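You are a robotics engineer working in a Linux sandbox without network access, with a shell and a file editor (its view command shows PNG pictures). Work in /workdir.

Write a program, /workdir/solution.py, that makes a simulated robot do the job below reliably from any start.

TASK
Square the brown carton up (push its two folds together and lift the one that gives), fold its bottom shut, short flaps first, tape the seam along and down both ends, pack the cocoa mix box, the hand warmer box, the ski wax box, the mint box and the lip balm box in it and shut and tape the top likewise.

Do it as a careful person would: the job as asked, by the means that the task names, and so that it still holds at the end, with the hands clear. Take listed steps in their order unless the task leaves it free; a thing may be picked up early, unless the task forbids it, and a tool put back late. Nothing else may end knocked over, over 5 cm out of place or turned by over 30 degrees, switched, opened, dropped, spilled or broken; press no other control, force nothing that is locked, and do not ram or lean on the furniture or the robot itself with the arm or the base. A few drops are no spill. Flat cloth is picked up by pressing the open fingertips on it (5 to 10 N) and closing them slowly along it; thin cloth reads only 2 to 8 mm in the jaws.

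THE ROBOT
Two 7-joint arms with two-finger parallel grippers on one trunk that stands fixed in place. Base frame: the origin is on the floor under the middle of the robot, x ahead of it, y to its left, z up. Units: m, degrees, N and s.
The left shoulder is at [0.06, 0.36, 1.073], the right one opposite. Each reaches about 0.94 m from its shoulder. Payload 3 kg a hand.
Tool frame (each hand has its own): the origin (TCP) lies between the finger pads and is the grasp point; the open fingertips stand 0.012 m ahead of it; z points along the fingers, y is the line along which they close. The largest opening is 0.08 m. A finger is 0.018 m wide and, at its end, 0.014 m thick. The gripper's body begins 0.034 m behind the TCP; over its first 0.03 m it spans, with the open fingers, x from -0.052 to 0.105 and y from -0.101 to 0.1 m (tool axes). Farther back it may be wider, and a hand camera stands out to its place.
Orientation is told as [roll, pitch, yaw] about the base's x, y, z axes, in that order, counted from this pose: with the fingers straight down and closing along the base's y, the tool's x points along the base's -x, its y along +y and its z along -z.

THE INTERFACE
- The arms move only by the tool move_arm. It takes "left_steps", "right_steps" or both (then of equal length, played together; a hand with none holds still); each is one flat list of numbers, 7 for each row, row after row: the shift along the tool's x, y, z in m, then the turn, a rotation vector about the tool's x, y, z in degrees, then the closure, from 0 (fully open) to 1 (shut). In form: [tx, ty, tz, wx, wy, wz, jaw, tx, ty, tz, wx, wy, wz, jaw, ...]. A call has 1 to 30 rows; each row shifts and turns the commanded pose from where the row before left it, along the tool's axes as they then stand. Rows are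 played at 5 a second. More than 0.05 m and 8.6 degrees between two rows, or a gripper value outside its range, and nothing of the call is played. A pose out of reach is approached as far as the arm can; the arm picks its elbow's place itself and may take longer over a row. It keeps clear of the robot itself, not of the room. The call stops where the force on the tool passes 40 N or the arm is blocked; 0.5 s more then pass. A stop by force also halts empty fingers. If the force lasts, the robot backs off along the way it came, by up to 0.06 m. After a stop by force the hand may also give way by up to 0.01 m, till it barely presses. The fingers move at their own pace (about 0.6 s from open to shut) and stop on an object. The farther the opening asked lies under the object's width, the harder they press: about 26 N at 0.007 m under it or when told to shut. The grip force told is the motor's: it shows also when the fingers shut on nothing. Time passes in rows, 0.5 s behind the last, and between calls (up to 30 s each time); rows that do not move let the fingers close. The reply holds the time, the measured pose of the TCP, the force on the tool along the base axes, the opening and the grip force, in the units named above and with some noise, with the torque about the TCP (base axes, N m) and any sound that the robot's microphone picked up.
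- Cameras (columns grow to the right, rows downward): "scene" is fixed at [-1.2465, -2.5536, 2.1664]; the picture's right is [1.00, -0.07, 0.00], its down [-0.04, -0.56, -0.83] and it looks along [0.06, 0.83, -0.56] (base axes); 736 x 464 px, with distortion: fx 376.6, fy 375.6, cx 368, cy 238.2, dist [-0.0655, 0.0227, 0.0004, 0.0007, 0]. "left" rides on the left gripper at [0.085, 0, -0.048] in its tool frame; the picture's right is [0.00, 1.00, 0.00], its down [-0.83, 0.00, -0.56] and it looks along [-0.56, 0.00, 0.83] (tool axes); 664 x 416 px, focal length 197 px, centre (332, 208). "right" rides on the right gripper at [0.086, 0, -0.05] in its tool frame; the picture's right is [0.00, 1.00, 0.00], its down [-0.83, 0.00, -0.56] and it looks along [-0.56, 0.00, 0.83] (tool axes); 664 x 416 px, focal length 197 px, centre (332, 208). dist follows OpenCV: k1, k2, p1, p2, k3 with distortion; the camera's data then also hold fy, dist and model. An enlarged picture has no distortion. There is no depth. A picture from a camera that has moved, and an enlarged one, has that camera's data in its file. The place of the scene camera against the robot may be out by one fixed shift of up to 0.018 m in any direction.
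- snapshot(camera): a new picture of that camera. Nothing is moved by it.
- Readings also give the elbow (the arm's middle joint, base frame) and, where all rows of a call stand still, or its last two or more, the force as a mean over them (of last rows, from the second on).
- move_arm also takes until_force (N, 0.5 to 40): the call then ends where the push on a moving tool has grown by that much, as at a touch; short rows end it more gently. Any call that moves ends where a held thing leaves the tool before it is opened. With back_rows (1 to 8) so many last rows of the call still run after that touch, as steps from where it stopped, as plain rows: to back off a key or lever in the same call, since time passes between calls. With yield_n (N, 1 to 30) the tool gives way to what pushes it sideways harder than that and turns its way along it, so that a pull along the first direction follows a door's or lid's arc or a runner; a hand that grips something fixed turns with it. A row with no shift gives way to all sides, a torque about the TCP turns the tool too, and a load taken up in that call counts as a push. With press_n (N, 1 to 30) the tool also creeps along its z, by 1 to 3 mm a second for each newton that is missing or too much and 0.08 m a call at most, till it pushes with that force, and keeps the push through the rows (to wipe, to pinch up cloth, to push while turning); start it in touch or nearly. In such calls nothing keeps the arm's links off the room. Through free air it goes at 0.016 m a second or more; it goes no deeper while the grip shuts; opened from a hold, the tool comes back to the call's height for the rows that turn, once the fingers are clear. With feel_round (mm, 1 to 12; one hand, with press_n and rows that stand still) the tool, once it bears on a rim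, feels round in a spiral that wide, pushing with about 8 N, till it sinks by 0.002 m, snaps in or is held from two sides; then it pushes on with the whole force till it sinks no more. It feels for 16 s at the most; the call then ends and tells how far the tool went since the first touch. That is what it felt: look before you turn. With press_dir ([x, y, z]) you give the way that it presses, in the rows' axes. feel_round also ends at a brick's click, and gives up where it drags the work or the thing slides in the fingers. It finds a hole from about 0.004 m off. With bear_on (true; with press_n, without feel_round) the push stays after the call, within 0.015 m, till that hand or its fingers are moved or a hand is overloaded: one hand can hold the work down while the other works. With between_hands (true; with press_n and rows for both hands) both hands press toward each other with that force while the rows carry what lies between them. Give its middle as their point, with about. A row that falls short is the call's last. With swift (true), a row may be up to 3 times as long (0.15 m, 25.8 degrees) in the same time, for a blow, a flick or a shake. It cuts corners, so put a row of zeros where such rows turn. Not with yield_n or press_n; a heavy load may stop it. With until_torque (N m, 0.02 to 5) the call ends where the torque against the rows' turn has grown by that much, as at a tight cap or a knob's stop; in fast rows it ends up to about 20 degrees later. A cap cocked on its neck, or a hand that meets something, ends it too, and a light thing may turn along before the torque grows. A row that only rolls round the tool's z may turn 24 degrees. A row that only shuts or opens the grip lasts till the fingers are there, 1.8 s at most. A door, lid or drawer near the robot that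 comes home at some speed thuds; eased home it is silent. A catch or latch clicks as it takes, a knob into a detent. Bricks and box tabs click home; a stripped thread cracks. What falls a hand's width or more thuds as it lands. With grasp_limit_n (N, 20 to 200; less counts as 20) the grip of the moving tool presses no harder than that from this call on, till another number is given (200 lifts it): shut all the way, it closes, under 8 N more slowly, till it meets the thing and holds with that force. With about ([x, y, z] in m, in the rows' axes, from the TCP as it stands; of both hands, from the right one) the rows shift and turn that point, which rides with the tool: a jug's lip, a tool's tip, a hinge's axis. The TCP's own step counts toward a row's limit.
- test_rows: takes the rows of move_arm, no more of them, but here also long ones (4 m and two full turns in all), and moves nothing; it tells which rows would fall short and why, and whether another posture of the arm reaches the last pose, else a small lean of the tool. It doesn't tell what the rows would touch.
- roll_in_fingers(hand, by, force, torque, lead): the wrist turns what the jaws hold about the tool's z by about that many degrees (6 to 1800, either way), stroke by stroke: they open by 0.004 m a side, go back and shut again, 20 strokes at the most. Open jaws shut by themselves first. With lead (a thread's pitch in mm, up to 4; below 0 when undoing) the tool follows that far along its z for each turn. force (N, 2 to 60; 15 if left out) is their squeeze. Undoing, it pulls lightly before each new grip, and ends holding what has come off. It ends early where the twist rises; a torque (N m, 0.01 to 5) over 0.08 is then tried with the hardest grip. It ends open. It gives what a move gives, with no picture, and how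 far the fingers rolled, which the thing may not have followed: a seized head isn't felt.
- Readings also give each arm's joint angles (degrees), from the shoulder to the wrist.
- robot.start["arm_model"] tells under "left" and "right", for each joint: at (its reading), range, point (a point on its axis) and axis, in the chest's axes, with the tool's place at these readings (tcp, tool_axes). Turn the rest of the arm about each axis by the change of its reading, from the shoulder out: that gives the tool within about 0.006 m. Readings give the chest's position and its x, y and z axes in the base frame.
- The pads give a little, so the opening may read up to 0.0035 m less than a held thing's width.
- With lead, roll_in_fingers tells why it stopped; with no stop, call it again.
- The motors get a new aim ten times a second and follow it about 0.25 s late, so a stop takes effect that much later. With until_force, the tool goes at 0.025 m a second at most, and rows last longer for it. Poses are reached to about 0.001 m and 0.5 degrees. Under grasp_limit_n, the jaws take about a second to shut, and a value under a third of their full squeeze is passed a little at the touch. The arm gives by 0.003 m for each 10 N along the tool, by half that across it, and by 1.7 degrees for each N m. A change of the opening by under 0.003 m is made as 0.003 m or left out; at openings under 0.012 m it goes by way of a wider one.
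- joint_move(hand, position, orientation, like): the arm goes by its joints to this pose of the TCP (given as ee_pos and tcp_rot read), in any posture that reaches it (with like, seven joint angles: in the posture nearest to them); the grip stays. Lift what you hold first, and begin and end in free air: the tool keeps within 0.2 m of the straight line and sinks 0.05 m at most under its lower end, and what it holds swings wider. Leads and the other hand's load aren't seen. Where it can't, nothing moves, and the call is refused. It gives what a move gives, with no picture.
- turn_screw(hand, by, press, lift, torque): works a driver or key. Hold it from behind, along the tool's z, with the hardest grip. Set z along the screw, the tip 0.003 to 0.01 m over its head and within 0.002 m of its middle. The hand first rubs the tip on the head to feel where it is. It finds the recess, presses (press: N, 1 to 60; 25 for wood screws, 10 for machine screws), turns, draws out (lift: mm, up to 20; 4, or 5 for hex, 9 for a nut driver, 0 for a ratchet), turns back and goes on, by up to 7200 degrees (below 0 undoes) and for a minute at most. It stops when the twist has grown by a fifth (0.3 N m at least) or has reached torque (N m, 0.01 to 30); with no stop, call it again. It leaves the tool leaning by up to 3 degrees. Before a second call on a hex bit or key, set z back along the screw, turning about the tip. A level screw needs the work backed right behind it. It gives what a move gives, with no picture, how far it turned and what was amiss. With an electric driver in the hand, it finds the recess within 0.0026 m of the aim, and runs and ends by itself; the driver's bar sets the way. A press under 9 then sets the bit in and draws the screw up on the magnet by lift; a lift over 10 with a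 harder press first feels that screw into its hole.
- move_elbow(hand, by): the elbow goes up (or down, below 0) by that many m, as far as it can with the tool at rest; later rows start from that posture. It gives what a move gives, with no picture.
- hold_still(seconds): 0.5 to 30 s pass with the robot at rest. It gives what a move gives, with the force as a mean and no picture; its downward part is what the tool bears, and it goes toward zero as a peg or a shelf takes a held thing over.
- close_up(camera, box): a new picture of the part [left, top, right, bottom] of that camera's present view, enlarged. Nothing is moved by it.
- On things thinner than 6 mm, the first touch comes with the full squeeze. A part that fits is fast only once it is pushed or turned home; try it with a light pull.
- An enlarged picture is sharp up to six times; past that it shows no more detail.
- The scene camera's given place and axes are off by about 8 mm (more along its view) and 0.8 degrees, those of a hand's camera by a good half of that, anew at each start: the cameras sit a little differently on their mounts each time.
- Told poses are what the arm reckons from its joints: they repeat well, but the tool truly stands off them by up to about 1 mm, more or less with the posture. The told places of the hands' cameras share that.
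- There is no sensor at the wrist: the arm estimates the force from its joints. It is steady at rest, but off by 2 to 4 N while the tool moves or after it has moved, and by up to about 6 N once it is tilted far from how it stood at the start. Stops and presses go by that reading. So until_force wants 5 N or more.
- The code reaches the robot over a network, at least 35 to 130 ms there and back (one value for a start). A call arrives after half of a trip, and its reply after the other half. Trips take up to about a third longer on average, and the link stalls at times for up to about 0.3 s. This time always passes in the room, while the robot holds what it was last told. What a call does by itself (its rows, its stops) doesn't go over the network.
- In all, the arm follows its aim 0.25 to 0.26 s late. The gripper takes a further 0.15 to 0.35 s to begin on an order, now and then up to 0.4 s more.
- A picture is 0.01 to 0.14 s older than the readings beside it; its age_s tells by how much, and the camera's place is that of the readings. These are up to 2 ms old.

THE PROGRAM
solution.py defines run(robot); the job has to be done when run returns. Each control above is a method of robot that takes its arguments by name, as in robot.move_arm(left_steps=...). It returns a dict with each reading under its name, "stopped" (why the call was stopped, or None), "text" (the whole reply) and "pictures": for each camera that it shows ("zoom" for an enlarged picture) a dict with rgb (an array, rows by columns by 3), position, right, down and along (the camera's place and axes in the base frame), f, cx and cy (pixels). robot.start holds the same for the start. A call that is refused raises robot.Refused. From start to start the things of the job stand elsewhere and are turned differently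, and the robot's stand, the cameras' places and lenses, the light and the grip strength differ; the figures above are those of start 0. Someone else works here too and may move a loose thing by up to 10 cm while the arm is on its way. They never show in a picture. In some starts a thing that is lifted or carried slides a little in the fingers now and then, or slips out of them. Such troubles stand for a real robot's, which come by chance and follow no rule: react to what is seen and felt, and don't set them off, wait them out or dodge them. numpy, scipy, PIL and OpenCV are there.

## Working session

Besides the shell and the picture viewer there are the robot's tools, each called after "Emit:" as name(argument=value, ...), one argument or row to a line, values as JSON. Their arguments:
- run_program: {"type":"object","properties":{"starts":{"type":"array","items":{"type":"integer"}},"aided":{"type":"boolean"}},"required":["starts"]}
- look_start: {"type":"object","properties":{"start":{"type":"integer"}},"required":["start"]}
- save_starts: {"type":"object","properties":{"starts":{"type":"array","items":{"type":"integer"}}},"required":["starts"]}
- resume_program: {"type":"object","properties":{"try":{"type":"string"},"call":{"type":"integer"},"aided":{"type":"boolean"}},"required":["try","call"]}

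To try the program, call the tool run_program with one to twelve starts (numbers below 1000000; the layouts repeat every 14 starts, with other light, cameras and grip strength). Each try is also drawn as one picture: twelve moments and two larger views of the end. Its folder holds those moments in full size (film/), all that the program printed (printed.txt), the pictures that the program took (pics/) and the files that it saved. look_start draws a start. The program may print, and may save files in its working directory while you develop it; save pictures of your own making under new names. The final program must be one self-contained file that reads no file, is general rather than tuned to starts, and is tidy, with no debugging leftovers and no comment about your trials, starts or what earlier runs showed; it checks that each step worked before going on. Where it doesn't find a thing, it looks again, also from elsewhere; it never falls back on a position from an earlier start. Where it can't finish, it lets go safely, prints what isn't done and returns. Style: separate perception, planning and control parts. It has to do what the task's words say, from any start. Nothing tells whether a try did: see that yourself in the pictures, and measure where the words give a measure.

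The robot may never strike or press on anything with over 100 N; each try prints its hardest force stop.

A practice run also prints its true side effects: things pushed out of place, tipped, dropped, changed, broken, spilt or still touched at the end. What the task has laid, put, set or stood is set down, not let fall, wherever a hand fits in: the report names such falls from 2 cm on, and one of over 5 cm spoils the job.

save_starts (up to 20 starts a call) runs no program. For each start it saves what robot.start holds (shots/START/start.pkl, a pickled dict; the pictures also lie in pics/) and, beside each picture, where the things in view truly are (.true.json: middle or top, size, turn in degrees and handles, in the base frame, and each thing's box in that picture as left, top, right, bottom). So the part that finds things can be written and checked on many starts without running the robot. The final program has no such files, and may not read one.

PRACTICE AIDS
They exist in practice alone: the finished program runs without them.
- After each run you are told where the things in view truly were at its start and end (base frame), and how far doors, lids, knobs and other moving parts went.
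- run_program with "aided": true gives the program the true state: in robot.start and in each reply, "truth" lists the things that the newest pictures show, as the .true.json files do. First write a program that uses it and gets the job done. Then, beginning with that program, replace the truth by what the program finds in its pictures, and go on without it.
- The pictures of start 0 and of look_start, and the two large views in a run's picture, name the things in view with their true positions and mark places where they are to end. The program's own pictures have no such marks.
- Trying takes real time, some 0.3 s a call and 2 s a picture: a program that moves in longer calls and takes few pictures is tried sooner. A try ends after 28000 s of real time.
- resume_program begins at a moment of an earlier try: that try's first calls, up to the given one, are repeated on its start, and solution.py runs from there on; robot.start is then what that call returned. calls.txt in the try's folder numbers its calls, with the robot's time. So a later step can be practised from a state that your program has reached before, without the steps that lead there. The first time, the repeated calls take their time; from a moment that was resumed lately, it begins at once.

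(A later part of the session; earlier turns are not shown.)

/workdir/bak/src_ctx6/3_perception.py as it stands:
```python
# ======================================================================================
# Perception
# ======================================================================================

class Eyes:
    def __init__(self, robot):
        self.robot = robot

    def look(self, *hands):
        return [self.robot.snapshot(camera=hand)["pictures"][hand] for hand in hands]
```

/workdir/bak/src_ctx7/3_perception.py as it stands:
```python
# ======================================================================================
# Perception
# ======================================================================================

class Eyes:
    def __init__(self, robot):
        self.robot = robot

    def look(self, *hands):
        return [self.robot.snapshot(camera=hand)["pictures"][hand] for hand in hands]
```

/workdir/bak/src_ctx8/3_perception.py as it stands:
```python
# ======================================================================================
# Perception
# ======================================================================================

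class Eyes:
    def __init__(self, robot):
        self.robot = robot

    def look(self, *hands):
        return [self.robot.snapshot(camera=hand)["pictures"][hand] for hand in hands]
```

```bash
cd /workdir && cat src/3_perception.py
```

```text
# ======================================================================================
# Perception: the shapes are fitted to their outlines in the hand cameras' pictures
# ======================================================================================

COLOURS = {  # the middle and half the width of the range of hues, and the least saturation
    "blue": (222, 25, 0.32), "orange": (18, 9, 0.5), "yellow": (48, 12, 0.42),
    "green": (138, 40, 0.3), "red": (0, 11, 0.35), "tape": (28, 9, 0.6), "brown": (32, 14, 0.3)}

COARSE = 4  # pixels to a cell of the map of what stands before the camera
FAR_TO_FINE = (0.03, 0.02, 0.012, 0.008, 0.005, 0.005)  # how far edges are looked for, by round
STEPS = np.linspace(-1, 1, 25)  # across an edge


def ramp(value, middle, width):
    return np.clip(0.5 + (value - middle) / width, 0, 1)


class View:
    """A picture from a hand's camera, whose told pose is corrected by that of its mount."""

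    def __init__(self, hand, picture, reading, mount):
        self.hand, self.mount = hand, mount
        self.told = Pose(picture["position"],
                         np.column_stack([picture[axis] for axis in ("right", "down", "along")]))
        self.focus, self.centre = picture["f"], np.array([picture["cx"], picture["cy"]]) - 0.5
        rgb = cv2.GaussianBlur(np.float32(picture["rgb"]) / 255, (0, 0), 0.7)
        _, saturation, value = cv2.split(cv2.cvtColor(rgb, cv2.COLOR_RGB2HSV))
        greys = rgb[(saturation < 0.28) & (0.2 < value) & (value < 0.9)]
        if len(greys) > 5000:
            rgb /= np.median(greys / greys.mean(axis=1, keepdims=True), axis=0)
        self.tones, self.hsv = np.sqrt(rgb), cv2.split(cv2.cvtColor(rgb, cv2.COLOR_RGB2HSV))
        self.likenesses = {}
        self.screen = self.depths([b for h in SIDE for b in hand_blocks(hand_pose(reading, h))])

    @property
    def camera(self):
        return self.told @ self.mount

    def depths(self, blocks):
        """A coarse map of how far off the camera sees blocks."""
        rows, columns = (np.arange(COARSE / 2, size, COARSE) for size in self.tones.shape[:2])
        cells = (np.stack(np.meshgrid(columns, rows), axis=-1) - self.centre) / self.focus
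        rays = np.insert(cells, 2, 1, axis=-1).reshape(-1, 3) @ self.camera.R.T
        depths = first_hit(self.camera.p, rays, blocks).reshape(len(rows), -1)
        return cv2.erode(np.float32(np.minimum(depths, 9)), np.ones((3, 3)))

    def behind(self, blocks):
        """This view, knowing that these blocks hide what lies behind them."""
        view = copy(self)
        view.screen = np.minimum(self.screen, self.depths(blocks)) if blocks else self.screen
        return view

    def likeness(self, colour):
        """For each pixel, from -1 if it has not a colour to 1 if it has; 0 in the dark."""
        if colour not in self.likenesses:
            (hue, saturation, value), (middle, half, least) = self.hsv, COLOURS[colour]
            has = ramp(-np.abs(nearest(hue, middle) - middle), -half, 6) * ramp(saturation, least * np.minimum(1, 1.7 - value), 0.14)
            self.likenesses[colour] = np.float32((2 * has - 1) * ramp(value, 0.08, 0.08))
        return self.likenesses[colour]

    def project(self, points):
        """For a table of points: their pixels, and whether they are in plain sight."""
        local = np.float32(self.camera.inverse() @ points)
        depth = np.maximum(local[..., 2], 0.001)
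        pixels = np.float32(local[..., :2] * (self.focus / depth)[..., None] + self.centre)
        screen = cv2.remap(self.screen, (pixels - 1.5) / COARSE, None, cv2.INTER_NEAREST)
        return pixels, (0.02 < depth) & (depth < screen)

    def shows(self, colour, points):
        """The likeness to a colour at a table of points; 0 where they are out of sight."""
        pixels, in_sight = self.project(points)
        return cv2.remap(self.likeness(colour), pixels, None, cv2.INTER_LINEAR) * in_sight


class Eyes:
    def __init__(self, robot):
        self.robot = robot
        self.mounts = {hand: Pose() for hand in SIDE}

    def look(self, *hands):
        replies = {hand: self.robot.snapshot(camera=hand) for hand in hands}
        return [View(hand, reply["pictures"][hand], reply, self.mounts[hand])
                for hand, reply in replies.items()]


# ---- Matching edges ----

@lru_cache(maxsize=None)
def edge_samples(sizes):
    """Points along the edges of blocks: the block's number, and in its frame the point, the
    edge's direction and the normals of both its faces."""
    numbers, samples, spacing = [], [], 0.004 if len(sizes) == 1 else 0.007
    for (number, size), axis, u, v in product(enumerate(sizes), range(3), (1, -1), (1, -1)):
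        along, one, other = np.roll(np.eye(3), -axis, axis=0) * ((1,), (u,), (v,))
        count = int(size[axis] / spacing)
        for share in (np.arange(count) + 0.5) / max(count, 1) - 0.5:
            numbers.append(number)
            samples.append([(share * along + (one + other) / 2) * size, along, one, other])
    return np.array(numbers), np.array(samples)


def in_room(blocks, numbers, samples):
    """Samples of blocks' edges, brought into the base frame."""
    turned = np.einsum("nij,nkj->nki", np.array([b.pose.R for b in blocks])[numbers], samples)
    turned[:, 0] += np.array([block.pose.p for block in blocks])[numbers]
    return turned.transpose(1, 0, 2)


class Outline:
    """The edges of things that a view should show, and where it shows them within a reach.

    Across each edge, the thing ends where its colour does and the tones change most. Each
    match is a plane through the camera, in which its point of the edge should lie.
    """

    def __init__(self, view, parts, reach):
        colours, blocks = zip(*parts)
        eye = view.camera.p
        numbers, samples = edge_samples(tuple(tuple(block.size) for block in blocks))
        points, along, one, other = in_room(blocks, numbers, samples)
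        rays = points - eye
        distance = np.linalg.norm(rays, axis=1)
        outward = np.cross(along, rays)
        outward *= (np.sign((outward * (one + other)).sum(axis=1))
                    / np.linalg.norm(outward, axis=1))[:, None]
        keep = np.flatnonzero((rays * one).sum(axis=1) * (rays * other).sum(axis=1) < 0)
        beyond = (first_hit(eye, (rays + 0.002 * outward)[keep], blocks) - 1) * distance[keep]
        self.whole = max((beyond > 0.015).sum(), 1)
        seen = (beyond > (0.015 if reach < 0.015 else 9)) & view.project(points[None, keep])[1][0]
        keep, is_free = keep[seen], np.isinf(beyond[seen])
        self.view, self.numbers, self.samples = view, numbers[keep], samples[keep, :1]
        self.is_free = is_free
        self.grain = 0.0006 + distance[keep] / view.focus  # how well an edge can be placed
        self.planes = np.zeros((0, 3))
        self.trust = self.inside = self.confirmed = np.zeros(0)
        if len(keep):
            across = outward[keep] * np.maximum(reach, 3 * self.grain)[:, None]
            lines = points[keep, None] + STEPS[:, None] * across[:, None]
            ends = self.find_ends(lines, np.array(colours)[self.numbers], is_free)
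            planes = np.cross(along[keep], ends - eye) @ view.camera.R
            self.planes = planes / np.linalg.norm(planes, axis=1, keepdims=True)

    def find_ends(self, lines, colours, is_free):
        pixels, in_sight = self.view.project(lines)
        tones = cv2.remap(self.view.tones, pixels, None, cv2.INTER_LINEAR)
        change = tones[:, 4:] - tones[:, :-4]  # within a thing only shade counts, not print or tape
        change_of_value = tones[:, 4:].max(axis=2) - tones[:, :-4].max(axis=2)
        contrast = np.where(is_free[:, None], np.linalg.norm(change, axis=2), 1.3 * np.abs(change_of_value))
        contrast *= in_sight[:, 4:] * in_sight[:, :-4]
        contrast = np.pad(contrast / (contrast + 0.08), ((0, 0), (2, 2)))
        likeness = np.zeros(in_sight.shape)
        for colour in set(colours):
            likeness[colours == colour] = self.view.shows(colour, lines[colours == colour])
        self.inside = likeness[:, :10].max(axis=1)
        self.confirmed = (((likeness[:, 17:21].mean(axis=1) < 0.3) | ~is_free)
                          & (contrast[:, 9:16].max(axis=1)
                             > np.maximum(0.3 + 0.15 * is_free, contrast[:, 18:].max(axis=1) - 0.1)))
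        outer = tones[:, -1:]  # print that reaches the edge stands out from a grey ground
        is_grey = np.ptp(tones, axis=2) < 0.08
        printed = ramp(np.abs(tones - outer).mean(axis=2), 0.1, 0.06) * is_grey * is_grey[:, -1:]
        likeness = np.maximum(likeness, 1.5 * printed * in_sight * in_sight[:, -1:] - 1)
        run = np.cumsum(np.maximum(likeness, 0.5 * likeness) * is_free[:, None], axis=1)
        run -= np.minimum.accumulate(np.minimum(run, 0), axis=1)
        rows, best = np.arange(len(run)), np.argmax(run / 8 + contrast - 0.3 * STEPS ** 2, axis=1)
        self.trust = (0.2 + contrast[rows, best]) * np.where(self.inside > -0.1, 1, 0.1)
        return lines[rows, best]

    def gaps(self, blocks, mount=Pose()):
        """How far the edges' points lie off their matches, in units of their grain."""
        points = (self.view.camera @ mount).inverse() @ in_room(blocks, self.numbers, self.samples)[0]
        return (points * self.planes).sum(axis=1) / self.grain


def solve(views, build, spread, reaches):
    """The changes, each of about its spread, for which what build makes of them fits the
    views best. Build gives the parts of things, and a change of each camera's mount."""
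    def gaps(x):
        parts, mounts = build(x * spread)
        blocks = [block for _, block in parts]
        return np.concatenate([outline.gaps(blocks, outline.view.mount.inverse() @ mounts[outline.view.hand]
                                            if mounts else Pose()) for outline in outlines])

    x, free = np.zeros(len(spread)), np.eye(len(spread))[np.nonzero(spread)]
    for reach in reaches:
        parts, mounts = build(x * spread)
        for view in views if mounts else ():
            view.mount = mounts[view.hand]
        outlines = [Outline(view, parts, reach) for view in views]
        now, step = gaps(x), np.zeros(len(free))
        slopes = np.column_stack([(gaps(x + 0.01 * change) - now) / 0.01 for change in free])
        trust = np.concatenate([outline.trust for outline in outlines])
        scale = reach / 0.006
        for shrink in (4, 2, 1, 0.7):
            weights = trust / (1 + ((now + slopes @ step) / (scale * shrink)) ** 2) / (4 * scale ** 2)
            step = -np.linalg.solve(slopes.T * weights @ slopes + np.eye(len(free)),
                                    slopes.T * weights @ now + free @ x)
        x = x + step @ free
    return x * spread


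def agreement(views, thing):
    """From 0 to 1, how well the views bear a thing out: enough of its outline is in sight,
    it lies on edges, and most of it has its colour."""
    outlines = [Outline(view, thing.parts(), 0.006) for view in views]
    count, confirmed, coloured = np.sum([(len(outline.numbers), outline.confirmed.sum(),
                                          (outline.inside > -0.1).sum()) for outline in outlines], axis=0)
    in_sight = max(len(outline.numbers) / outline.whole for outline in outlines)
    return confirmed / (count + 2) * min(coloured / (0.72 * count + 1), 1) * min(in_sight / 0.4, 1)


def changed(thing, change, frame=None):
    """A thing shifted and turned, along the axes of a frame or else about its own place. For
    the carton, further numbers change its skew and its upper flaps."""
    frame = frame or Pose(thing.pose.p)
    thing = replace(thing, pose=frame @ Pose(change[:3], turn(change[3:6])) @ frame.inverse() @ thing.pose)
    if len(change) > 6:
        thing = replace(thing, skew=thing.skew + change[6], flaps=thing.flaps + np.pad(change[7:], (0, 4)))
    return thing


def fitted(views, thing, spread, reaches=FAR_TO_FINE, frame=None):
    change = solve(views, lambda x: (changed(thing, x, frame).parts(), None), np.array(spread), reaches)
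    return changed(thing, change, frame)


def best_of(views, candidates, good=0.88, least=0.66):
    """The first candidate that agrees well with the views, else the best one, or None. The
    likelier ones come first, so a later one has to be clearly better."""
    best, to_beat = None, least
    for thing in candidates:
        score = agreement(views, thing)
        if score > to_beat:
            best, to_beat = thing, score + 0.04
        if to_beat > good + 0.04:
            break
    return best


def likely_places(views, thing, yaws, count=3):
    """A thing, moved to those places on the table and turned by those yaws at which it covers
    most of its colours. The places lie apart from each other."""
    grid = np.stack(np.meshgrid(np.arange(0.5, 1.02, 0.012), np.arange(-0.7, 0.55, 0.012), 0), axis=-1)
    places = grid.reshape(-1, 3)
    base = np.mean([block.pose.p for block in thing.blocks()], axis=0) * (1, 1, 0)
    scores = np.zeros((len(yaws), len(places)))
    for colour in {colour for colour, _ in thing.parts()}:
        inner = np.vstack([block.pose @ (CUBE * block.size * share) for share in (0.4, 0.9)
                           for own, block in thing.parts() if own == colour])
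        inner = inner[np.random.default_rng(0).permutation(len(inner))[:32]] - base
        for (row, yaw), view in product(enumerate(yaws), views):
            likeness = view.shows(colour, places[:, None] + inner @ turn(yaw * Z).T)
            scores[row] += np.maximum(likeness, 0.3 * likeness).mean(axis=1)
    for _ in range(count):
        row, column = np.unravel_index(scores.argmax(), scores.shape)
        if scores[row, column] > 0.1:
            yield changed(thing, np.r_[places[column] - base, yaws[row] * Z], Pose(base))
        scores[:, np.linalg.norm(places - places[column], axis=1) < 0.04] = 0


# ---- Finding things: each finder gives None if the views do not show the thing ----

ON_TABLE = (0.03, 0.03, 0, 0, 0, 15)  # spreads: shifts along and turns about x, y, z
ANYHOW = (0.02, 0.02, 0.012, 8, 8, 15)


def find_flat_carton(views, table):
    """The carton as it lies at first. That also tells about how high the table is."""
    guesses = (Carton(level(z=table + rise), "flat", FLAT_SKEW) for rise in (0, -0.04, 0.04))
    return best_of(views, (fitted(views, guess, (0.03, 0.03, 0.03, 0, 0, 15), (0.05, *FAR_TO_FINE))
                           for at_height in guesses
                           for guess in likely_places(views, at_height, range(-45, 46, 9), 1)),
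                   0.4, 0.25)


def calibrated(views, scene, table=None):
    """The scene and the cameras' mounts that fit all views, with the table's height if felt."""
    things = [thing for thing in (scene.carton, scene.gun, *scene.loose.values()) if thing]

    def split(changes):
        rise, changes = changes[0] + (table or scene.table) - scene.table, changes[1:].reshape(-1, 6)
        return ([changed(thing, change + np.r_[rise * Z, 0, 0, 0])
                 for thing, change in zip(things, changes[2:])],
                {hand: Pose(change[:3], turn(change[3:])) for hand, change in zip(SIDE, changes)})

    def build(changes):
        found, mounts = split(changes)
        return [part for thing in found for part in thing.parts()], mounts

    spread = np.r_[0 if table else 0.02, (0.004, 0.004, 0.008, 0.5, 0.5, 0.5) * 2, ON_TABLE * len(things)]
    found, mounts = split(solve(views, build, spread, (*FAR_TO_FINE, 0.005)))
    found = {thing.name: thing for thing in found}
    carton = found.pop(Carton.name)
    return Scene(carton.pose.p[2], carton, found.pop(Gun.name, None), found), mounts


def find_gun(views, scene):
    views = [view.behind(scene.blocks(without=[Gun.name])) for view in views]

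    def guesses():
        if scene.gun:
            yield Gun(level(*scene.gun.pose.p[:2], scene.table + GUN_AXIS_HEIGHT, scene.gun.pose.yaw))
        yield from likely_places(views, Gun(level(z=scene.table + GUN_AXIS_HEIGHT)), range(0, 360, 12))

    return best_of(views, (fitted(views, guess, ON_TABLE) for guess in guesses()), 0.7)


def resting(box, height):
    """A box let down or raised to a height, and laid level on its lowest face."""
    stance = max(QUARTER_TURNS, key=lambda frame: frame[2] @ box.pose.R[2])
    lie = level(*box.pose.p[:2], height + np.abs(stance[2]) @ box.size / 2,
                bearing(box.pose.R @ stance[0]))
    return Box(box.name, lie @ Pose(R=stance))


def find_box(views, name, scene):
    """Where it was; else anywhere on the table, on any face; else on something or aslant."""
    others = scene.blocks(without=[name, Gun.name])
    gun = [Block(block.pose, block.size + 0.015) for block in scene.gun.blocks()]  # red, too
    views = [view.behind(others + gun) for view in views]

    def underside(box):
        return box.blocks()[0].corners()[:, 2].min()

    def is_borne(box):
        rise = underside(box) - scene.table
        return -0.008 < rise and (rise < 0.008 or clearance(box.blocks()[0].surface(), others) < 0.01)

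    old = scene.loose.get(name)
    if old:
        height = underside(old) if underside(old) > scene.table + 0.005 else scene.table
        box = fitted(views, resting(old, height), ON_TABLE)
        if agreement(views, box) > 0.8:
            return box

    def candidates():
        if old:
            yield from (box, fitted(views, old, ANYHOW))
        for stance in (np.eye(3), turn(90 * X), turn(90 * Y)):
            lying = resting(Box(name, Pose(R=stance)), scene.table)
            for place, yaw in product(likely_places(views, lying, range(0, 180, 30)), (0, 45, -45)):
                yield fitted(views, changed(place, np.r_[0, 0, 0, yaw * Z]), ON_TABLE)
        for rise in (0.01, 0.04, 0.08):
            raised = resting(Box(name, Pose()), scene.table + rise)
            for place in likely_places(views, raised, range(0, 180, 15), 2):
                yield fitted(views, place, np.multiply(ANYHOW, 2), (0.03, *FAR_TO_FINE))

    return best_of(views, filter(is_borne, candidates()))


def find_held(views, guess, hand):
    """A held thing can slide and turn between the flats of the jaws, and a box be askew."""
    spread = (0.01, 0.001, 0.006, 1, 10, 1) if isinstance(guess, Gun) else (0.01, 0.003, 0.004, 4, 6, 6)

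    turns = [0 * Y, 12 * Y, -12 * Y, 25 * Y, -25 * Y, 15 * Z, -15 * Z]
    return best_of(views, (fitted(views, changed(guess, np.r_[0, 0, 0, turned], hand), spread, reaches, hand)
                           for turned in turns for reaches in (FAR_TO_FINE[3:], FAR_TO_FINE[1:])), 0.62, 0.5)


def find_carton(views, scene, bends=()):
    """Near where it should be, else anywhere. The flaps that were bent may stand anyhow."""
    views = [view.behind(scene.blocks(without=[Carton.name])) for view in views]

    def support(carton, number):
        outlines = [Outline(view, carton.parts(), 0.006) for view in views]
        return sum(np.where(o.confirmed * (o.inside > 0.5), 1, -1.5) @ (o.numbers == 4 + number) for o in outlines)

    def settled(carton):
        stands = carton.stance == "standing"
        spread = (*ON_TABLE, 6, *[8 * stands] * 4)
        carton = fitted(views, carton, (*ON_TABLE, 2 if stands else 15, 0, 0, 0, 0),
                        (0.045, 0.035, 0.03, 0.025, 0.02, 0.016))
        carton = fitted(views, carton, spread, FAR_TO_FINE[2:])
        for number in bends if stands else ():
            carton = max((carton, *(carton.bent([number], angle) for angle in range(-96, 100, 3))),
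                         key=lambda bent: support(bent, number))
        return fitted(views, carton, spread, FAR_TO_FINE[3:])

    def candidates():
        shapes = [scene.carton, *scene.instead]
        yield from map(settled, shapes)
        guesses = [guess for shape in shapes for guess in likely_places(views, shape, range(-30, 31, 6), 1)]
        for shift, yaw, guess in product((0 * X, X, -X, Y, -Y), (0, 10, -10), guesses):
            yield settled(changed(guess, np.r_[0.025 * shift, yaw * Z]))

    return best_of(views, islice(candidates(), 24), 0.76, 0.66)


def is_there(views, scene):
    """Whether views from near by show the carton where it is believed to be."""
    views = [view.behind(scene.blocks(without=[Carton.name])) for view in views]
    seen = fitted(views, scene.carton, ON_TABLE)
    return agreement(views, seen) > 0.35 and is_same_place(seen, scene.carton)


def is_same_place(thing, other):
    return np.less(thing.pose.apart(other.pose), (0.008, 4)).all()
```

Emit:
run_program(
  starts=[3,1],
  aided=true,
)

```text
start 3: the program ran to its end; ended at 2 s after 3 calls; force stops 0; side effects: none; picture: runs/059_start3/film.png
truly, at the start (base frame, m): brown carton middle [0.679, 0.067, 0.742], turned -81.0 degrees; cocoa mix box middle [0.898, 0.119, 0.758], turned 177.0 degrees; brown carton inside top [0.635, 0.06, 0.818], turned -81.0 degrees; hand warmer box middle [0.858, 0.254, 0.758], turned 3.0 degrees; ski wax box middle [0.712, 0.27, 0.754], turned 112.0 degrees; mint box middle [0.772, -0.265, 0.752], turned 131.0 degrees; lip balm box middle [0.588, -0.274, 0.751], turned -33.0 degrees; brown carton back bottom flap middle [0.615, -0.095, 0.751], turned to 0.0 degrees (shut 90.0, open 0.0); brown carton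 back wall middle [0.703, -0.081, 0.751], turned to 178.0 degrees (shut 90.0, open 0.0); brown carton left bottom flap middle [0.59, 0.088, 0.748], turned to 0.0 degrees (shut 90.0, open 0.0); brown carton left wall middle [0.673, 0.102, 0.748], turned to 2.0 degrees (shut 90.0, open 0.0); brown carton front bottom flap middle [0.591, 0.053, 0.742], turned to 0.0 degrees (shut 90.0, open 0.0); brown carton back top flap middle [0.791, -0.066, 0.751], turned to 0.0 degrees (shut 90.0, open 0.0); red tape gun middle [0.743, -0.401, 0.769], turned 2.0 degrees; brown carton left top flap middle [0.757, 0.116, 0.748], turned to 0.0 degrees (shut 90.0, open 0.0); brown carton front top flap middle [0.767, 0.082, 0.742], turned to 0.0 degrees (shut 90.0, open 0.0)
truly, at the end (base frame, m): cocoa mix box middle [0.898, 0.119, 0.758], turned 177.0 degrees; brown carton inside top [0.635, 0.06, 0.818], turned -81.0 degrees; hand warmer box middle [0.858, 0.254, 0.758], turned 3.0 degrees; ski wax box middle [0.712, 0.27, 0.754], turned 112.0 degrees; mint box middle [0.772, -0.265, 0.752], turned 131.0 degrees; lip balm box middle [0.588, -0.274, 0.751], turned -33.0 degrees; brown carton left bottom flap middle [0.59, 0.088, 0.748], turned to 0.0 degrees (shut 90.0, open 0.0); brown carton left wall middle [0.673, 0.102, 0.748], turned to 2.0 degrees (shut 90.0, open 0.0); brown carton front bottom flap middle [0.591, 0.053, 0.742], turned to 0.0 degrees (shut 90.0, open 0.0); red tape gun middle [0.743, -0.401, 0.769], turned 2.0 degrees; brown carton left top flap middle [0.757, 0.116, 0.748], turned to 0.0 degrees (shut 90.0, open 0.0); brown carton right bottom flap middle [0.625, -0.129, 0.744], turned to -0.0 degrees (shut 90.0, open 0.0); brown carton back bottom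 flap middle [0.615, -0.095, 0.751], turned to 0.0 degrees (shut 90.0, open 0.0); brown carton front top flap middle [0.767, 0.082, 0.742], turned to 0.0 degrees (shut 90.0, open 0.0); brown carton back wall middle [0.703, -0.081, 0.751], turned to 178.0 degrees (shut 90.0, open 0.0); brown carton back top flap middle [0.791, -0.066, 0.751], turned to 0.0 degrees (shut 90.0, open 0.0)
truly, parts that move: brown carton back bottom flap turns from 90 (shut) to 0 (open) degrees: 0 at the start, 0 to 0 on the way, 0 at the end; brown carton back wall turns from 90 (shut) to 0 (open) degrees: 178 at the start, 178 to 178 on the way, 178 at the end; brown carton left bottom flap turns from 90 (shut) to 0 (open) degrees: 0 at the start, 0 to 0 on the way, 0 at the end; brown carton left wall turns from 90 (shut) to 0 (open) degrees: 2 at the start, 2 to 2 on the way, 2 at the end; brown carton front bottom flap turns from 90 (shut) to 0 (open) degrees: 0 at the start, 0 to 0 on the way, 0 at the end; brown carton back top flap turns from 90 (shut) to 0 (open) degrees: 0 at the start, 0 to 0 on the way, 0 at the end; brown carton left top flap turns from 90 (shut) to 0 (open) degrees: 0 at the start, 0 to 0 on the way, 0 at the end; brown carton front top flap turns from 90 (shut) to 0 (open) degrees: 0 at the start, 0 to 0 on the way, 0 at the end
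CRASH KeyError('left_tcp_rot')

start 1: the program ran to its end; ended at 2 s after 3 calls; force stops 0; side effects: none; picture: runs/059_start1/film.png
truly, at the start (base frame, m): cocoa mix box middle [0.849, 0.264, 0.758], turned -6.0 degrees; brown carton inside top [0.669, -0.079, 0.818], turned -101.0 degrees; hand warmer box middle [0.692, 0.3, 0.758], turned -97.0 degrees; ski wax box middle [0.732, 0.169, 0.754], turned -167.0 degrees; mint box middle [0.666, -0.411, 0.752], turned -19.0 degrees; lip balm box middle [0.867, -0.255, 0.751], turned 98.0 degrees; brown carton back bottom flap middle [0.597, -0.218, 0.751], turned to 0.0 degrees (shut 90.0, open 0.0); brown carton back wall middle [0.685, -0.234, 0.751], turned to 178.0 degrees (shut 90.0, open 0.0); brown carton back top flap middle [0.772, -0.251, 0.751], turned to 0.0 degrees (shut 90.0, open 0.0); brown carton front bottom flap middle [0.625, -0.07, 0.742], turned to 0.0 degrees (shut 90.0, open 0.0); brown carton left bottom flap middle [0.636, -0.037, 0.748], turned to 0.0 degrees (shut 90.0, open 0.0); brown carton left wall middle [0.719, -0.052, 0.748], turned to 2.0 degrees (shut 90.0, open 0.0); brown carton front top flap middle [0.8, -0.103, 0.742], turned to 0.0 degrees (shut 90.0, open 0.0); brown carton left top flap middle [0.803, -0.068, 0.748], turned to 0.0 degrees (shut 90.0, open 0.0); red tape gun middle [0.8, -0.545, 0.769], turned 3.0 degrees
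truly, at the end (base frame, m): brown carton middle [0.713, -0.087, 0.742], turned -101.0 degrees; cocoa mix box middle [0.849, 0.264, 0.758], turned -6.0 degrees; brown carton inside top [0.669, -0.079, 0.818], turned -101.0 degrees; hand warmer box middle [0.692, 0.3, 0.758], turned -97.0 degrees; ski wax box middle [0.732, 0.169, 0.754], turned -167.0 degrees; mint box middle [0.666, -0.411, 0.752], turned -19.0 degrees; lip balm box middle [0.867, -0.255, 0.751], turned 98.0 degrees; brown carton back bottom flap middle [0.597, -0.218, 0.751], turned to 0.0 degrees (shut 90.0, open 0.0); brown carton back wall middle [0.685, -0.234, 0.751], turned to 178.0 degrees (shut 90.0, open 0.0); brown carton back top flap middle [0.772, -0.251, 0.751], turned to 0.0 degrees (shut 90.0, open 0.0); brown carton left bottom flap middle [0.636, -0.037, 0.748], turned to 0.0 degrees (shut 90.0, open 0.0); brown carton front bottom flap middle [0.625, -0.07, 0.742], turned to 0.0 degrees (shut 90.0, open 0.0); brown carton left wall middle [0.719, -0.052, 0.748], turned to 2.0 degrees (shut 90.0, open 0.0); brown carton front top flap middle [0.8, -0.103, 0.742], turned to 0.0 degrees (shut 90.0, open 0.0); brown carton left top flap middle [0.803, -0.068, 0.748], turned to 0.0 degrees (shut 90.0, open 0.0); red tape gun middle [0.8, -0.545, 0.769], turned 3.0 degrees
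truly, parts that move: brown carton back bottom flap turns from 90 (shut) to 0 (open) degrees: 0 at the start, 0 to 0 on the way, 0 at the end; brown carton back wall turns from 90 (shut) to 0 (open) degrees: 178 at the start, 178 to 178 on the way, 178 at the end; brown carton back top flap turns from 90 (shut) to 0 (open) degrees: 0 at the start, 0 to 0 on the way, 0 at the end; brown carton front bottom flap turns from 90 (shut) to 0 (open) degrees: 0 at the start, 0 to 0 on the way, 0 at the end; brown carton left bottom flap turns from 90 (shut) to 0 (open) degrees: 0 at the start, 0 to 0 on the way, 0 at the end; brown carton left wall turns from 90 (shut) to 0 (open) degrees: 2 at the start, 2 to 2 on the way, 2 at the end; brown carton front top flap turns from 90 (shut) to 0 (open) degrees: 0 at the start, 0 to 0 on the way, 0 at the end; brown carton left top flap turns from 90 (shut) to 0 (open) degrees: 0 at the start, 0 to 0 on the way, 0 at the end
CRASH KeyError('left_tcp_rot')
```

```bash
cd /workdir && ls runs/059_start3 runs/059_start3/pics; tail -20 runs/059_start3/log.txt; cat runs/059_start3/calls.txt | cut -c1-300; cat src/5_control.py; cat dev/overlay_log.py
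```

```text
runs/059_start3:
calls.txt
dev.pkl
film
film.png
log.txt
pics
printed.txt
s002.png
s003.png
solution.py

runs/059_start3/pics:
000_left.json
000_left.png
000_right.json
000_right.png
000_scene.json
000_scene.png
002_left.json
002_left.png
003_right.json
003_right.png
  File "solution.py", line 2014, in wrapped
    try: f()
         ~^^
  File "solution.py", line 1533, in survey
    views = self.eyes.look(*SIDE)
  File "solution.py", line 420, in look
    return [View(hand, reply["pictures"][hand], reply, self.mounts[hand])
            ~~~~^^^^^^^^^^^^^^^^^^^^^^^^^^^^^^^^^^^^^^^^^^^^^^^^^^^^^^^^^
  File "solution.py", line 2076, in _vi
    def _vi(s,hand,picture,reading,mount): _View_init(s,hand,picture,reading,mount); s.call=picture.get('call')
                                           ~~~~~~~~~~^^^^^^^^^^^^^^^^^^^^^^^^^^^^^^
  File "solution.py", line 371, in __init__
    self.screen = self.depths([b for h in SIDE for b in hand_blocks(hand_pose(reading, h))])
                                                                    ~~~~~~~~~^^^^^^^^^^^^
  File "solution.py", line 219, in hand_pose
    angles = Rotation.from_euler("xyz", reading[hand + "_tcp_rot"], degrees=True)
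                                        ~~~~~~~^^^^^^^^^^^^^^^^^^^
KeyError: 'left_tcp_rot'

END call 3 t 2.0 real 3 cpu 1
1 2.0 s move_arm
2 2.1 s snapshot
3 2.2 s snapshot
# ======================================================================================
# Control
# ======================================================================================

class Arms:
    """Plays paths of hand poses on the robot and keeps its latest readings."""

    MAX_ROWS = 30
    PLAIN_POSTURE = [0, 0, 0, 120, 0, 60, 0]

    def __init__(self, robot):
        self.robot = robot
        self.reading = dict(robot.start)
        self.aim = {hand: self.pose(hand) for hand in SIDE}  # the commanded poses
        self.heard = []  # all sounds so far
        self.missed = []  # the poses that an arm has failed to reach

    def pose(self, hand):
        return hand_pose(self.reading, hand)

    def twist(self, hand):
        """The hand's twist, counted through whole turns as its last joint has made them."""
        last_joint = self.reading[hand + "_joint angles"][6]
        return nearest(swing_and_twist(self.pose(hand).R)[1], SIDE[hand] * last_joint)

    def force(self, hand):
        return np.array(self.reading[hand + "_force"])

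    def resync(self, hand):
        self.aim[hand] = self.pose(hand).with_gap(self.aim[hand].gap)

    def note(self, reply):
        self.reading.update(reply)
        for line in reply["text"].splitlines():
            self.heard += line.partition("heard:")[2].replace(",", " ").split()
        return reply

    def wait(self, seconds):
        self.note(self.robot.hold_still(seconds=seconds))

    def is_wound_up(self, hand):
        """Whether the upper arm has drifted far round, which costs it reach and room."""
        return np.abs(self.reading[hand + "_joint angles"])[[0, 2]].max() > 40

    def unwind(self, hand):
        """Goes back to the plain posture, with the hand about where it is."""
        with suppress(self.robot.Refused):
            self.note(self.robot.joint_move(
                hand=hand, position=self.reading[hand + "_ee_pos"],
                orientation=self.reading[hand + "_tcp_rot"], like=self.PLAIN_POSTURE))
            self.resync(hand)

    def move(self, paths, step=0.008, swing=5.0, **options):
        """Follows paths in rows of at most this step and swing. Tells if a touch ended it,
        where until_force asks for one; any other stop is a Trouble."""
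        rows, aims = self._rows(paths, step, swing)
        for first in range(0, len(aims), self.MAX_ROWS):
            last = min(first + self.MAX_ROWS, len(aims))
            steps = {hand + "_steps": np.ravel(rows[hand][first:last]).tolist() for hand in paths}
            reply = self.note(self.robot.move_arm(**steps, **options))
            self.aim.update(aims[last - 1])
            short = [hand for hand in paths if f"{hand} hand out of reach" in reply["text"]]
            missed = [hand for hand in short if self.pose(hand).apart(self.aim[hand])[0] > 0.012]
            self.missed += [self.aim[hand] for hand in missed]
            for hand in SIDE if reply["stopped"] else paths if "press_n" in options else short:
                self.resync(hand)  # a stop eases both hands off
            if reply["stopped"]:
                if "as much as was asked" in reply["stopped"]:
                    return True
                raise Trouble(reply["stopped"])
            if missed:
                raise Trouble(f"the {missed[0]} arm cannot reach a pose")
        return False

    def grip(self, hand, gap, **options):
        self.move({hand: [self.aim[hand].with_gap(gap)]}, **options)

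    def press(self, hand, direction, force, most, step=0.002, sound=None):
        """Feels forward, from at least two steps off, until the hand pushes with a force, a
        sound is heard or it has gone as far as it may. Gives how far it went."""
        start, pushes, heard = self.aim[hand], [], len(self.heard)
        for gone in np.arange(step, most + step / 2, step):
            self.move({hand: [start + gone * direction] * 4})  # still rows give a mean force
            pushes.append(-self.force(hand) @ direction)
            if sound in self.heard[heard:] or pushes[-1] - np.mean(pushes[:2]) > force:
                break
        return gone

    def _rows(self, paths, step, swing):
        """The rows for move_arm by hand, and the commanded poses after each row."""
        rows, aims = {hand: [] for hand in paths}, []
        now = {hand: self.aim[hand] for hand in paths}
        for leg in zip(*paths.values()):
            starts, goals = now, dict(zip(paths, leg))
            count = max(np.divide(starts[hand].apart(goal), (step, swing)).max()
                        for hand, goal in goals.items())
            count = max(int(np.ceil(count - 1e-6)), 1)
            for share in np.arange(1, count + 1) / count:
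                after = {hand: starts[hand].toward(goal, share) for hand, goal in goals.items()}
                for hand, pose in after.items():
                    change = now[hand].inverse() @ pose
                    rows[hand].append([*change.p, *turn_vector(change.R), 1 - pose.gap / FULL_GAP])
                aims.append(after)
                now = after
        return rows, aims




# ---------------- development overlay: logging ----------------
import builtins, json, pickle, os, time, traceback
from scipy.optimize import least_squares
def log(*a):
    with open('log.txt','a') as f: builtins.print(*a,file=f)
DEV=dict(truth=[],n=0,job=None,call=0,shots=[],t=0)
def fmt(v,k=1000): return str(np.round(np.asarray(v,float)*k).astype(int).tolist()).replace(', ',',')
def brief():
    s={t['name'].replace('brown carton ','').replace(' flap','').replace(' bottom','B').replace(' top','T').replace('ack','').replace('ront','').replace('eft','').replace('ight',''):round(t['now']) for t in DEV['truth'] if 'now' in t and abs(t['now'])>2 and abs(t['now']-90)>1.5 and t['name'] not in('brown carton right wall','brown carton back wall')}
    t=TT('brown carton')
    return ' '.join(f'{k}{v}' for k,v in sorted(s.items()))+(f" {fmt(t['centre'])}{t['yaw']:.0f}/{t['tilt']}" if t else '')
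def TT(name): return next((t for t in DEV['truth'] if t['name']==name),None)
class Spy:
    def __init__(s,robot): s._r=robot; s.start=robot.start; s.Refused=robot.Refused; DEV['truth']=robot.start.get('truth') or []
    def __getattr__(s,name):
        f=getattr(s._r,name)
        def call(**kw):
            r=f(**kw); DEV['call']+=1; DEV['t']=r.get('time',DEV['t'])
            if name=='snapshot':
                DEV['shots'].append(dict(call=DEV['call'],hand=kw['camera'],truth=r.get('truth'),pic={k:v for k,v in r['pictures'][kw['camera']].items() if k!='rgb'},reading={k:v for k,v in r.items() if k not in('truth','pictures','arm_model','text')}))
                r['pictures'][kw['camera']]['call']=DEV['call']
                cv2.imwrite(f"s{DEV['call']:03d}.png",np.asarray(r['pictures'][kw['camera']]['rgb'])[:,:,::-1])
                if 'truth' in r:
                    fresh={t['name']:t for t in (DEV['truth'] if DEV.get('lastsnap')==DEV['call']-1 else [])}; fresh.update({t['name']:t for t in r['truth']}); DEV['truth']=list(fresh.values()); DEV['lastsnap']=DEV['call']
            else:
                if 'truth' in r: DEV['truth']=r['truth']
                hs=[h for h in SIDE if h+'_steps' in kw]
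                who=[x.name for x in traceback.extract_stack()[-5:-1] if x.name not in('move','note','<lambda>','call','wrapped','run')]
                extra=[l for l in r['text'].split('\n') if l.strip() and not l.startswith(('left_','right_','chest','time')) and 'joints allow' not in l]
                log(f"  {DEV['call']} t{r.get('time')} {'>'.join(who[-2:])}",' '.join(f"{h[0]}{fmt(r[h+'_ee_pos'])}F{fmt(r[h+'_force'],1)}w{r[h+'_grip_width']*1000:.0f}"+(' q'+fmt(r[h+'_joint angles'],1) if DEV.get('q') or name=='joint_move' else '') for h in hs+[kw.get('hand')]*('hand' in kw)),brief(),*[e[:150] for e in extra])
            return r
        return call
def plain(x):
    if isinstance(x,Pose): return ('Pose',x.p,x.R,x.gap)
    if isinstance(x,Box): return ('Box',x.name,plain(x.pose))
    if isinstance(x,Gun): return ('Gun',plain(x.pose))
    if isinstance(x,Carton): return ('Carton',plain(x.pose),x.stance,x.skew,x.flaps)
    if isinstance(x,Scene): return ('Scene',x.table,plain(x.carton),plain(x.gun),plain(x.loose),plain(x.packed),plain(x.instead))
    if isinstance(x,dict): return ('View',x['call']) if 'rgb' in x else {k:plain(v) for k,v in x.items()}
    if isinstance(x,(list,tuple)): return [plain(v) for v in x]
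    return x
DEV['cases']=[]
def show(x):
    if isinstance(x,Carton): return f"{x.stance}{fmt(x.pose.p)} yaw{x.pose.yaw:.1f} skew{x.skew:.1f} {fmt(x.flaps,1)}"
    if isinstance(x,(Box,Gun)): return f"{x.name}{fmt(x.pose.p)} yaw{x.pose.yaw:.1f} tilt{np.degrees(np.arccos(min(1,abs(x.pose.R[2,2])))):.0f}"
    if isinstance(x,Scene): return f"table {x.table:.4f} "+'; '.join(show(t) for t in (x.carton,x.gun,*x.loose.values()) if t)
    return str(x)
_Job_init=Job.__init__
def _init(s,robot): _Job_init(s,robot); DEV['job']=s
Job.__init__=_init
_steps=Job.steps
def _logged_steps(s):
    def wrap(what,f):
        def wrapped():
            log(f"== {what} (call {DEV['call']}, t {DEV['t']})")
            DEV.setdefault('states',{})[DEV['call']]=(what,plain(s.scene),plain(s.gun_home),plain(getattr(s.eyes,'mounts',None)))
            try: f()
            except Trouble as t: log('TROUBLE',what,t); raise
        return wrapped
    return [(w,wrap(w,f)) for w,f in _steps(s)]
Job.steps=_logged_steps
_recover=Job.recover
def _logged_recover(s):
    log(f"== recover (call {DEV['call']})")
    try: _recover(s)
    except Trouble as t: log('TROUBLE recover',t); raise
Job.recover=_logged_recover
_run=run
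def run(robot):
    t0=time.time()
    try: _run(Spy(robot))
    except SystemExit: pass
    except Exception as e: log(traceback.format_exc()); print('CRASH',repr(e))
    finally:
        pickle.dump({k:DEV.get(k) for k in ('shots','cases','states')},open('dev.pkl','wb')); log(f"END call {DEV['call']} t {DEV['t']} real {time.time()-t0:.0f} cpu {time.process_time():.0f}")
```

```bash
cd /workdir && cat dev/overlay_check.py; cat dev/mock.py; cat src/1_geometry.py
```

```text
# ---------------- development overlay: checks of what is seen ----------------
def true_box(name,guess=None,truth=None):
    t=next((t for t in (truth or DEV['truth']) if t['name']==name),None)
    if t is None: return None
    yaw=t['yaw'] if guess is None else nearest(t['yaw'],guess.pose.yaw,180)
    if t['tilt']>3: log('   tilted',t)
    if t['tilt']>170 or t['tilt']<10: return Box(name,level(*t['centre'],yaw))
    return Box(name,level(*t['centre'],yaw)@Pose(R=turn(t['tilt']*(X if t['centre'][2]-0.74<0.031 else Y))))
def true_gun(truth=None):
    t=next((t for t in (truth or DEV['truth']) if t['name']=='red tape gun'),None)
    if t is not None and t['tilt']>3: log('   tilted',t)
    return t and Gun(level(*t['centre'],t['yaw'])@Pose((0.1415,-0.0505,0)))
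def true_carton(guess,truth=None):
    truth=truth or DEV['truth']
    ts=[t for t in truth if t['name'].startswith('brown carton') and 'centre' in t]
    if len(ts)<3: return None
    P=np.array([t['centre'] for t in ts]); best=None
    def make(x): return Carton(guess.pose@level(x[0],x[1],0,x[2]*300),guess.stance,min(guess.skew+x[3]*300,88.0001+(guess.stance!='flat')),guess.flaps+x[4:]*1000*(guess.stance!='flat'))
    def cen(c): return np.array([b.pose.p for b in c.blocks()])
    C0=cen(guess); wall=np.array([not t['name'].endswith('flap') for t in ts]); 
    for sh in [np.zeros(3)]+[P[wall][0]-c for c in C0[:4] if wall.any()]:
        x=np.zeros(12); x[:2]=(sh@guess.pose.R)[:2]
        for it in range(2):
            D=np.linalg.norm(P[:,None]-cen(make(x))[None],axis=2); D[wall,4:]+=1; D[~wall,:4]+=1; idx=D.argmin(1)
            r=least_squares(lambda x:np.r_[(cen(make(x))[idx]-P).ravel(),x[3:]*0.02],x,max_nfev=6); x=r.x
        if best is None or r.cost<best[0]: best=(r.cost,x)
        if best[0]<1e-6*len(ts)*3: break
    rms=np.sqrt(2*best[0]/len(ts))
    if rms>0.003: log(f'   true carton rms {rms:.4f}')
    return make(best[1]) if rms<0.01 else None
def true_held(guess):
    t=TT('red tape gun' if isinstance(guess,Gun) else guess.name)
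    if t is None: return guess
    if isinstance(guess,Gun):
        h,c=np.array(t['handles'][0]),np.array(t['centre']); h0,c0=np.array([-0.235,0.033,0]),np.array([-0.1415,0.0505,0]); G=guess.pose.R
        ax=np.cross(unit(G@(c0-h0)),unit(c-h)); n=G[:,1]; G=turn(np.degrees(ax@n)*n)@G
        return Gun(Pose((h+c)/2-G@(h0+c0)/2,G))
    R=guess.pose.R; now=np.degrees(np.arcsin(R[2,0])); want=t['tilt']*(1 if now>-1 else -1)
    return Box(guess.name,Pose(t['centre'],R@turn((now-want)*Y) if abs(now-want)>1.5 else R))

_View_init=View.__init__
def _vi(s,hand,picture,reading,mount): _View_init(s,hand,picture,reading,mount); s.call=picture.get('call')
View.__init__=_vi
def true_of(kind,out,a):
    if not DEV['truth']: return None
    try:
        if kind=='carton': return true_carton(out or a[0].carton)
        if kind=='box': return true_box(a[0],out)
        if kind=='gun': return true_gun()
        if kind=='held': return true_held(out or a[0])
    except Exception as e: log('   truth failed',repr(e))
def recorded(kind,f):
    def g(views,*a):
        args=plain(a); t0=time.process_time(); out=f(views,*a); dt=time.process_time()-t0; extra=''
        thing=out if isinstance(out,(Box,Gun,Carton)) else None; true=true_of(kind,thing,a)
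        DEV['cases'].append((kind,[v.call for v in views],args,plain(out),plain(true),{v.hand:plain(v.mount) for v in views}))
        if thing:
            S=DEV['job'].scene; extra=f' ag{agreement([v.behind(S.blocks(without=[thing.name])) for v in views],thing):.2f}'
            old=a[0] if kind=='held' else S.carton if kind=='carton' else S.gun if kind=='gun' else S.loose.get(thing.name)
            if kind=='held': d=a[0].pose.inverse()@out.pose; extra+=f' moved{fmt(d.p)}{fmt(turn_vector(d.R),1)}'
            elif old and old.pose.apart(thing.pose)[0]>0.008: extra+=' MOVED %.3f %.0f'%old.pose.apart(thing.pose)
            if true:
                d=thing.pose.p-true.pose.p; y=nearest(thing.pose.yaw-true.pose.yaw,0,180); fl=np.abs(thing.flaps-true.flaps)[:4].max() if kind=='carton' else 0
                if np.linalg.norm(d)>0.004 or abs(y)>4 or fl>12: extra+=f' OFF{fmt(d)}{y:.0f} fl{fl:.0f}'
        if kind=='calib': log('   mounts',{h[0]:fmt(p.p)+fmt(turn_vector(p.R),10) for h,p in out[1].items()},show(out[0]))
        else: log(f'   see {kind} {[v.call for v in views][-2:]}:',show(out)+extra,f'{dt:.0f}s'*(dt>3),'NOTFOUND '+str(a[0] if kind=='box' else '') if out is None else '')
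        return out
    return g
for _n,_k in dict(find_flat_carton='flat',calibrated='calib',find_carton='carton',is_there='there',find_box='box',find_gun='gun',find_held='held').items(): globals()[_n]=recorded(_k,globals()[_n])
# A kinematic stand-in for the robot, to catch slips of the pen before a real run. Perception is replaced by "what is expected".
import sys,os,pickle,re,numpy as np,tempfile
from scipy.spatial.transform import Rotation as Rot
src=open('/workdir/solution.py').read(); os.chdir(tempfile.mkdtemp()); g={'__name__':'sol'}; import types; m=types.ModuleType('sol'); sys.modules['sol']=m; g=m.__dict__; exec(compile(src,'solution.py','exec'),g)
import glob
D=pickle.load(open('/workdir/runs/051_start6/dev.pkl','rb'))
def unplain(x):
    if isinstance(x,tuple) and x and isinstance(x[0],str):
        k=x[0]
        if k=='Pose': return g['Pose'](*x[1:])
        if k in('Box','Gun','Carton','Scene'): return g[k](*[unplain(v) for v in x[1:]])
    if isinstance(x,dict): return {k:unplain(v) for k,v in x.items()}
    return x
scene0=unplain(next(v for v in D['states'].values() if v[1])[1])
class Robot:
    class Refused(Exception): pass
    def __init__(s):
        s.start=pickle.load(open('/workdir/shots/6/start.pkl','rb')); s.r={k:v for k,v in s.start.items() if k!='pictures'}; s.n=0
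    def reply(s,**k): return {**s.r,'stopped':None,'text':'heard: rip, rip, rip, rip','pictures':{},**k}
    def move_arm(s,**k):
        for h in ('left','right'):
            if h+'_steps' not in k: continue
            rows=np.reshape(k[h+'_steps'],(-1,7)); assert len(rows)<=30
            p=np.array(s.r[h+'_ee_pos']); R=Rot.from_euler('xyz',s.r[h+'_tcp_rot'],degrees=True).as_matrix()@g['DOWN']
            for r in rows:
                assert np.linalg.norm(r[:3])<=0.05 and np.linalg.norm(r[3:6])<=8.6 and 0<=r[6]<=1,r
                p=p+R@r[:3]; R=R@Rot.from_rotvec(r[3:6],degrees=True).as_matrix()
            s.r[h+'_ee_pos']=p.tolist(); s.r[h+'_tcp_rot']=Rot.from_matrix(R@g['DOWN']).as_euler('xyz',degrees=True).tolist(); s.r[h+'_grip_width']=0.08*(1-r[6])
            q=list(s.r[h+'_joint angles']); q[6]=g['SIDE'][h]*g['wrist_twist'](h,R); s.n+=1; q[0]=70*(s.n%40==0) or q[0]; s.r[h+'_joint angles']=q
        return s.reply(stopped='as much as was asked' if 'until_force' in k else None)
    def hold_still(s,seconds): return s.reply()
    def joint_move(s,hand,position,orientation,like): s.r[hand+'_joint angles']=list(like); return s.reply()
    def snapshot(s,camera): return s.reply(pictures={camera:dict(s.start['pictures'][camera])})
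def calib(v,s,t=None): return (g['replace'](scene0,loose=dict(scene0.loose)) if t else g['Scene'](0.74,scene0.carton)),{h:g['Pose']() for h in g['SIDE']}
g.update(find_flat_carton=lambda v,t:scene0.carton,calibrated=calib,find_carton=lambda v,s,b=():s.carton,is_there=lambda v,s:True,find_box=lambda v,n,s:s.loose.get(n) or scene0.loose[n],find_gun=lambda v,s:s.gun or scene0.gun,find_held=lambda v,t,p:t)
g['Job'].is_holding=lambda s:True
g['run'](Robot()); print('mock done'); os.system('tail -4 log.txt 2>/dev/null| cut -c1-200')
"""Erects a flat carton, tapes its bottom, packs five boxes in it and tapes its top.

Parts: geometry, the shapes of the things, perception, planning, control, and the job that
ties them together. Units are metres, degrees, newtons and seconds.
"""

from contextlib import suppress
from copy import copy
from dataclasses import dataclass, field, replace
from functools import cached_property, lru_cache
from itertools import islice, product
from operator import itemgetter

import cv2
import numpy as np
from scipy.spatial.transform import Rotation


# ======================================================================================
# Geometry
# ======================================================================================

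X, Y, Z = np.eye(3)
DOWN = np.diag([-1.0, 1.0, -1.0])  # a tool with its fingers down, closing along y
SIDE = {"left": 1, "right": -1}
CUBE = np.array(list(product((-0.5, 0.5), repeat=3)))
QUARTER_TURNS = np.round(Rotation.create_group("O").as_matrix())  # those that keep a cube


class Trouble(Exception):
    """A step did not go as planned."""


def sin(angle):
    return np.sin(np.radians(angle))


def cos(angle):
    return np.cos(np.radians(angle))


def unit(vector):
    return vector / np.linalg.norm(vector)


def bearing(vector):
    return np.degrees(np.arctan2(vector[1], vector[0]))


def nearest(angle, centre, period=360):
    """The angle that equals the given one but for whole periods and lies nearest centre."""
    return centre + (angle - centre + period / 2) % period - period / 2


def turn(vector):
    """The matrix of a rotation vector."""
    return cv2.Rodrigues(np.radians(np.asarray(vector, float)))[0]


def turn_vector(matrix):
    return Rotation.from_matrix(matrix).as_rotvec(degrees=True)


def tool(yaw=0.0, pitch=0.0, roll=0.0):
    """A hand's orientation. With a positive pitch its camera sinks and its fingers lead."""
    return turn(yaw * Z) @ turn(-pitch * Y) @ turn(roll * X) @ DOWN


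def swing_and_twist(orientation):
    """A hand's orientation as a tilt from straight down and a turn about its fingers."""
    axis = np.cross(-Z, orientation[:, 2])
    length = np.linalg.norm(axis)
    swing = axis / max(length, 1e-9) * bearing((-orientation[2, 2], length))
    return swing, bearing((turn(-swing) @ orientation @ DOWN)[:, 0])


class Pose:
    """A place p and an orientation R; for a hand also the gap of its jaws (None: as it is)."""

    def __init__(self, p=(0, 0, 0), R=np.eye(3), gap=None):
        self.p, self.R, self.gap = np.array(p, float), R, gap

    def __matmul__(self, other):
        if isinstance(other, Pose):
            return Pose(self.p + self.R @ other.p, self.R @ other.R, other.gap)
        return self.p + np.asarray(other) @ self.R.T

    def __add__(self, shift):
        return Pose(self.p + shift, self.R, self.gap)

    @property
    def yaw(self):
        return bearing(self.R[:, 0])

    def inverse(self):
        return Pose(-self.p @ self.R, self.R.T)

    def with_gap(self, gap):
        return Pose(self.p, self.R, gap)

    def toward(self, goal, share):
        return Pose(self.p + share * (goal.p - self.p),
                    self.R @ turn(share * turn_vector(self.R.T @ goal.R)),
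                    self.gap if goal.gap is None else goal.gap)

    def apart(self, other):
        """The distance and the angle to another pose."""
        return np.linalg.norm(other.p - self.p), np.linalg.norm(turn_vector(self.R.T @ other.R))


def level(x=0.0, y=0.0, z=0.0, yaw=0.0):
    return Pose((x, y, z), turn(yaw * Z))


class Block:
    """A cuboid, given by the pose of its middle and its size."""

    def __init__(self, pose, size):
        self.pose, self.size = pose, np.array(size, float)

    @classmethod
    def spanning(cls, *ranges):
        return cls(Pose(np.mean(ranges, axis=1)), np.ptp(ranges, axis=1))

    def placed(self, frame):
        return Block(frame @ self.pose, self.size)

    def corners(self):
        return self.pose @ (CUBE * self.size)

    def surface(self, spacing=0.008):
        axes = [np.linspace(-0.5, 0.5, int(np.ceil(s / spacing)) + 1) for s in self.size]
        grid = np.stack(np.meshgrid(*axes), axis=-1).reshape(-1, 3)
        return self.pose @ (grid[np.abs(grid).max(axis=1) > 0.499] * self.size)

    def distance(self, points):
        """From each point to the block; negative inside it."""
        beyond = np.abs((points - self.pose.p) @ self.pose.R) - self.size / 2
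        return np.linalg.norm(np.maximum(beyond, 0), axis=1) + np.minimum(beyond.max(axis=1), 0)

    def hit(self, eye, rays):
        """How many of its own lengths each ray from an eye goes to meet the block, or inf."""
        start, way = (eye - self.pose.p) @ self.pose.R, self.pose.R.T @ rays.T + 1e-12
        middle, half = -start[:, None] / way, self.size[:, None] / 2 / np.abs(way)
        enter, leave = (middle - half).max(axis=0), (middle + half).min(axis=0)
        return np.where((0 < enter) & (enter < leave), enter, np.inf)


def clearance(points, blocks):
    return min((block.distance(points).min() for block in blocks), default=np.inf)


def first_hit(eye, rays, blocks):
    return np.min([block.hit(eye, rays) for block in blocks], axis=0)
```

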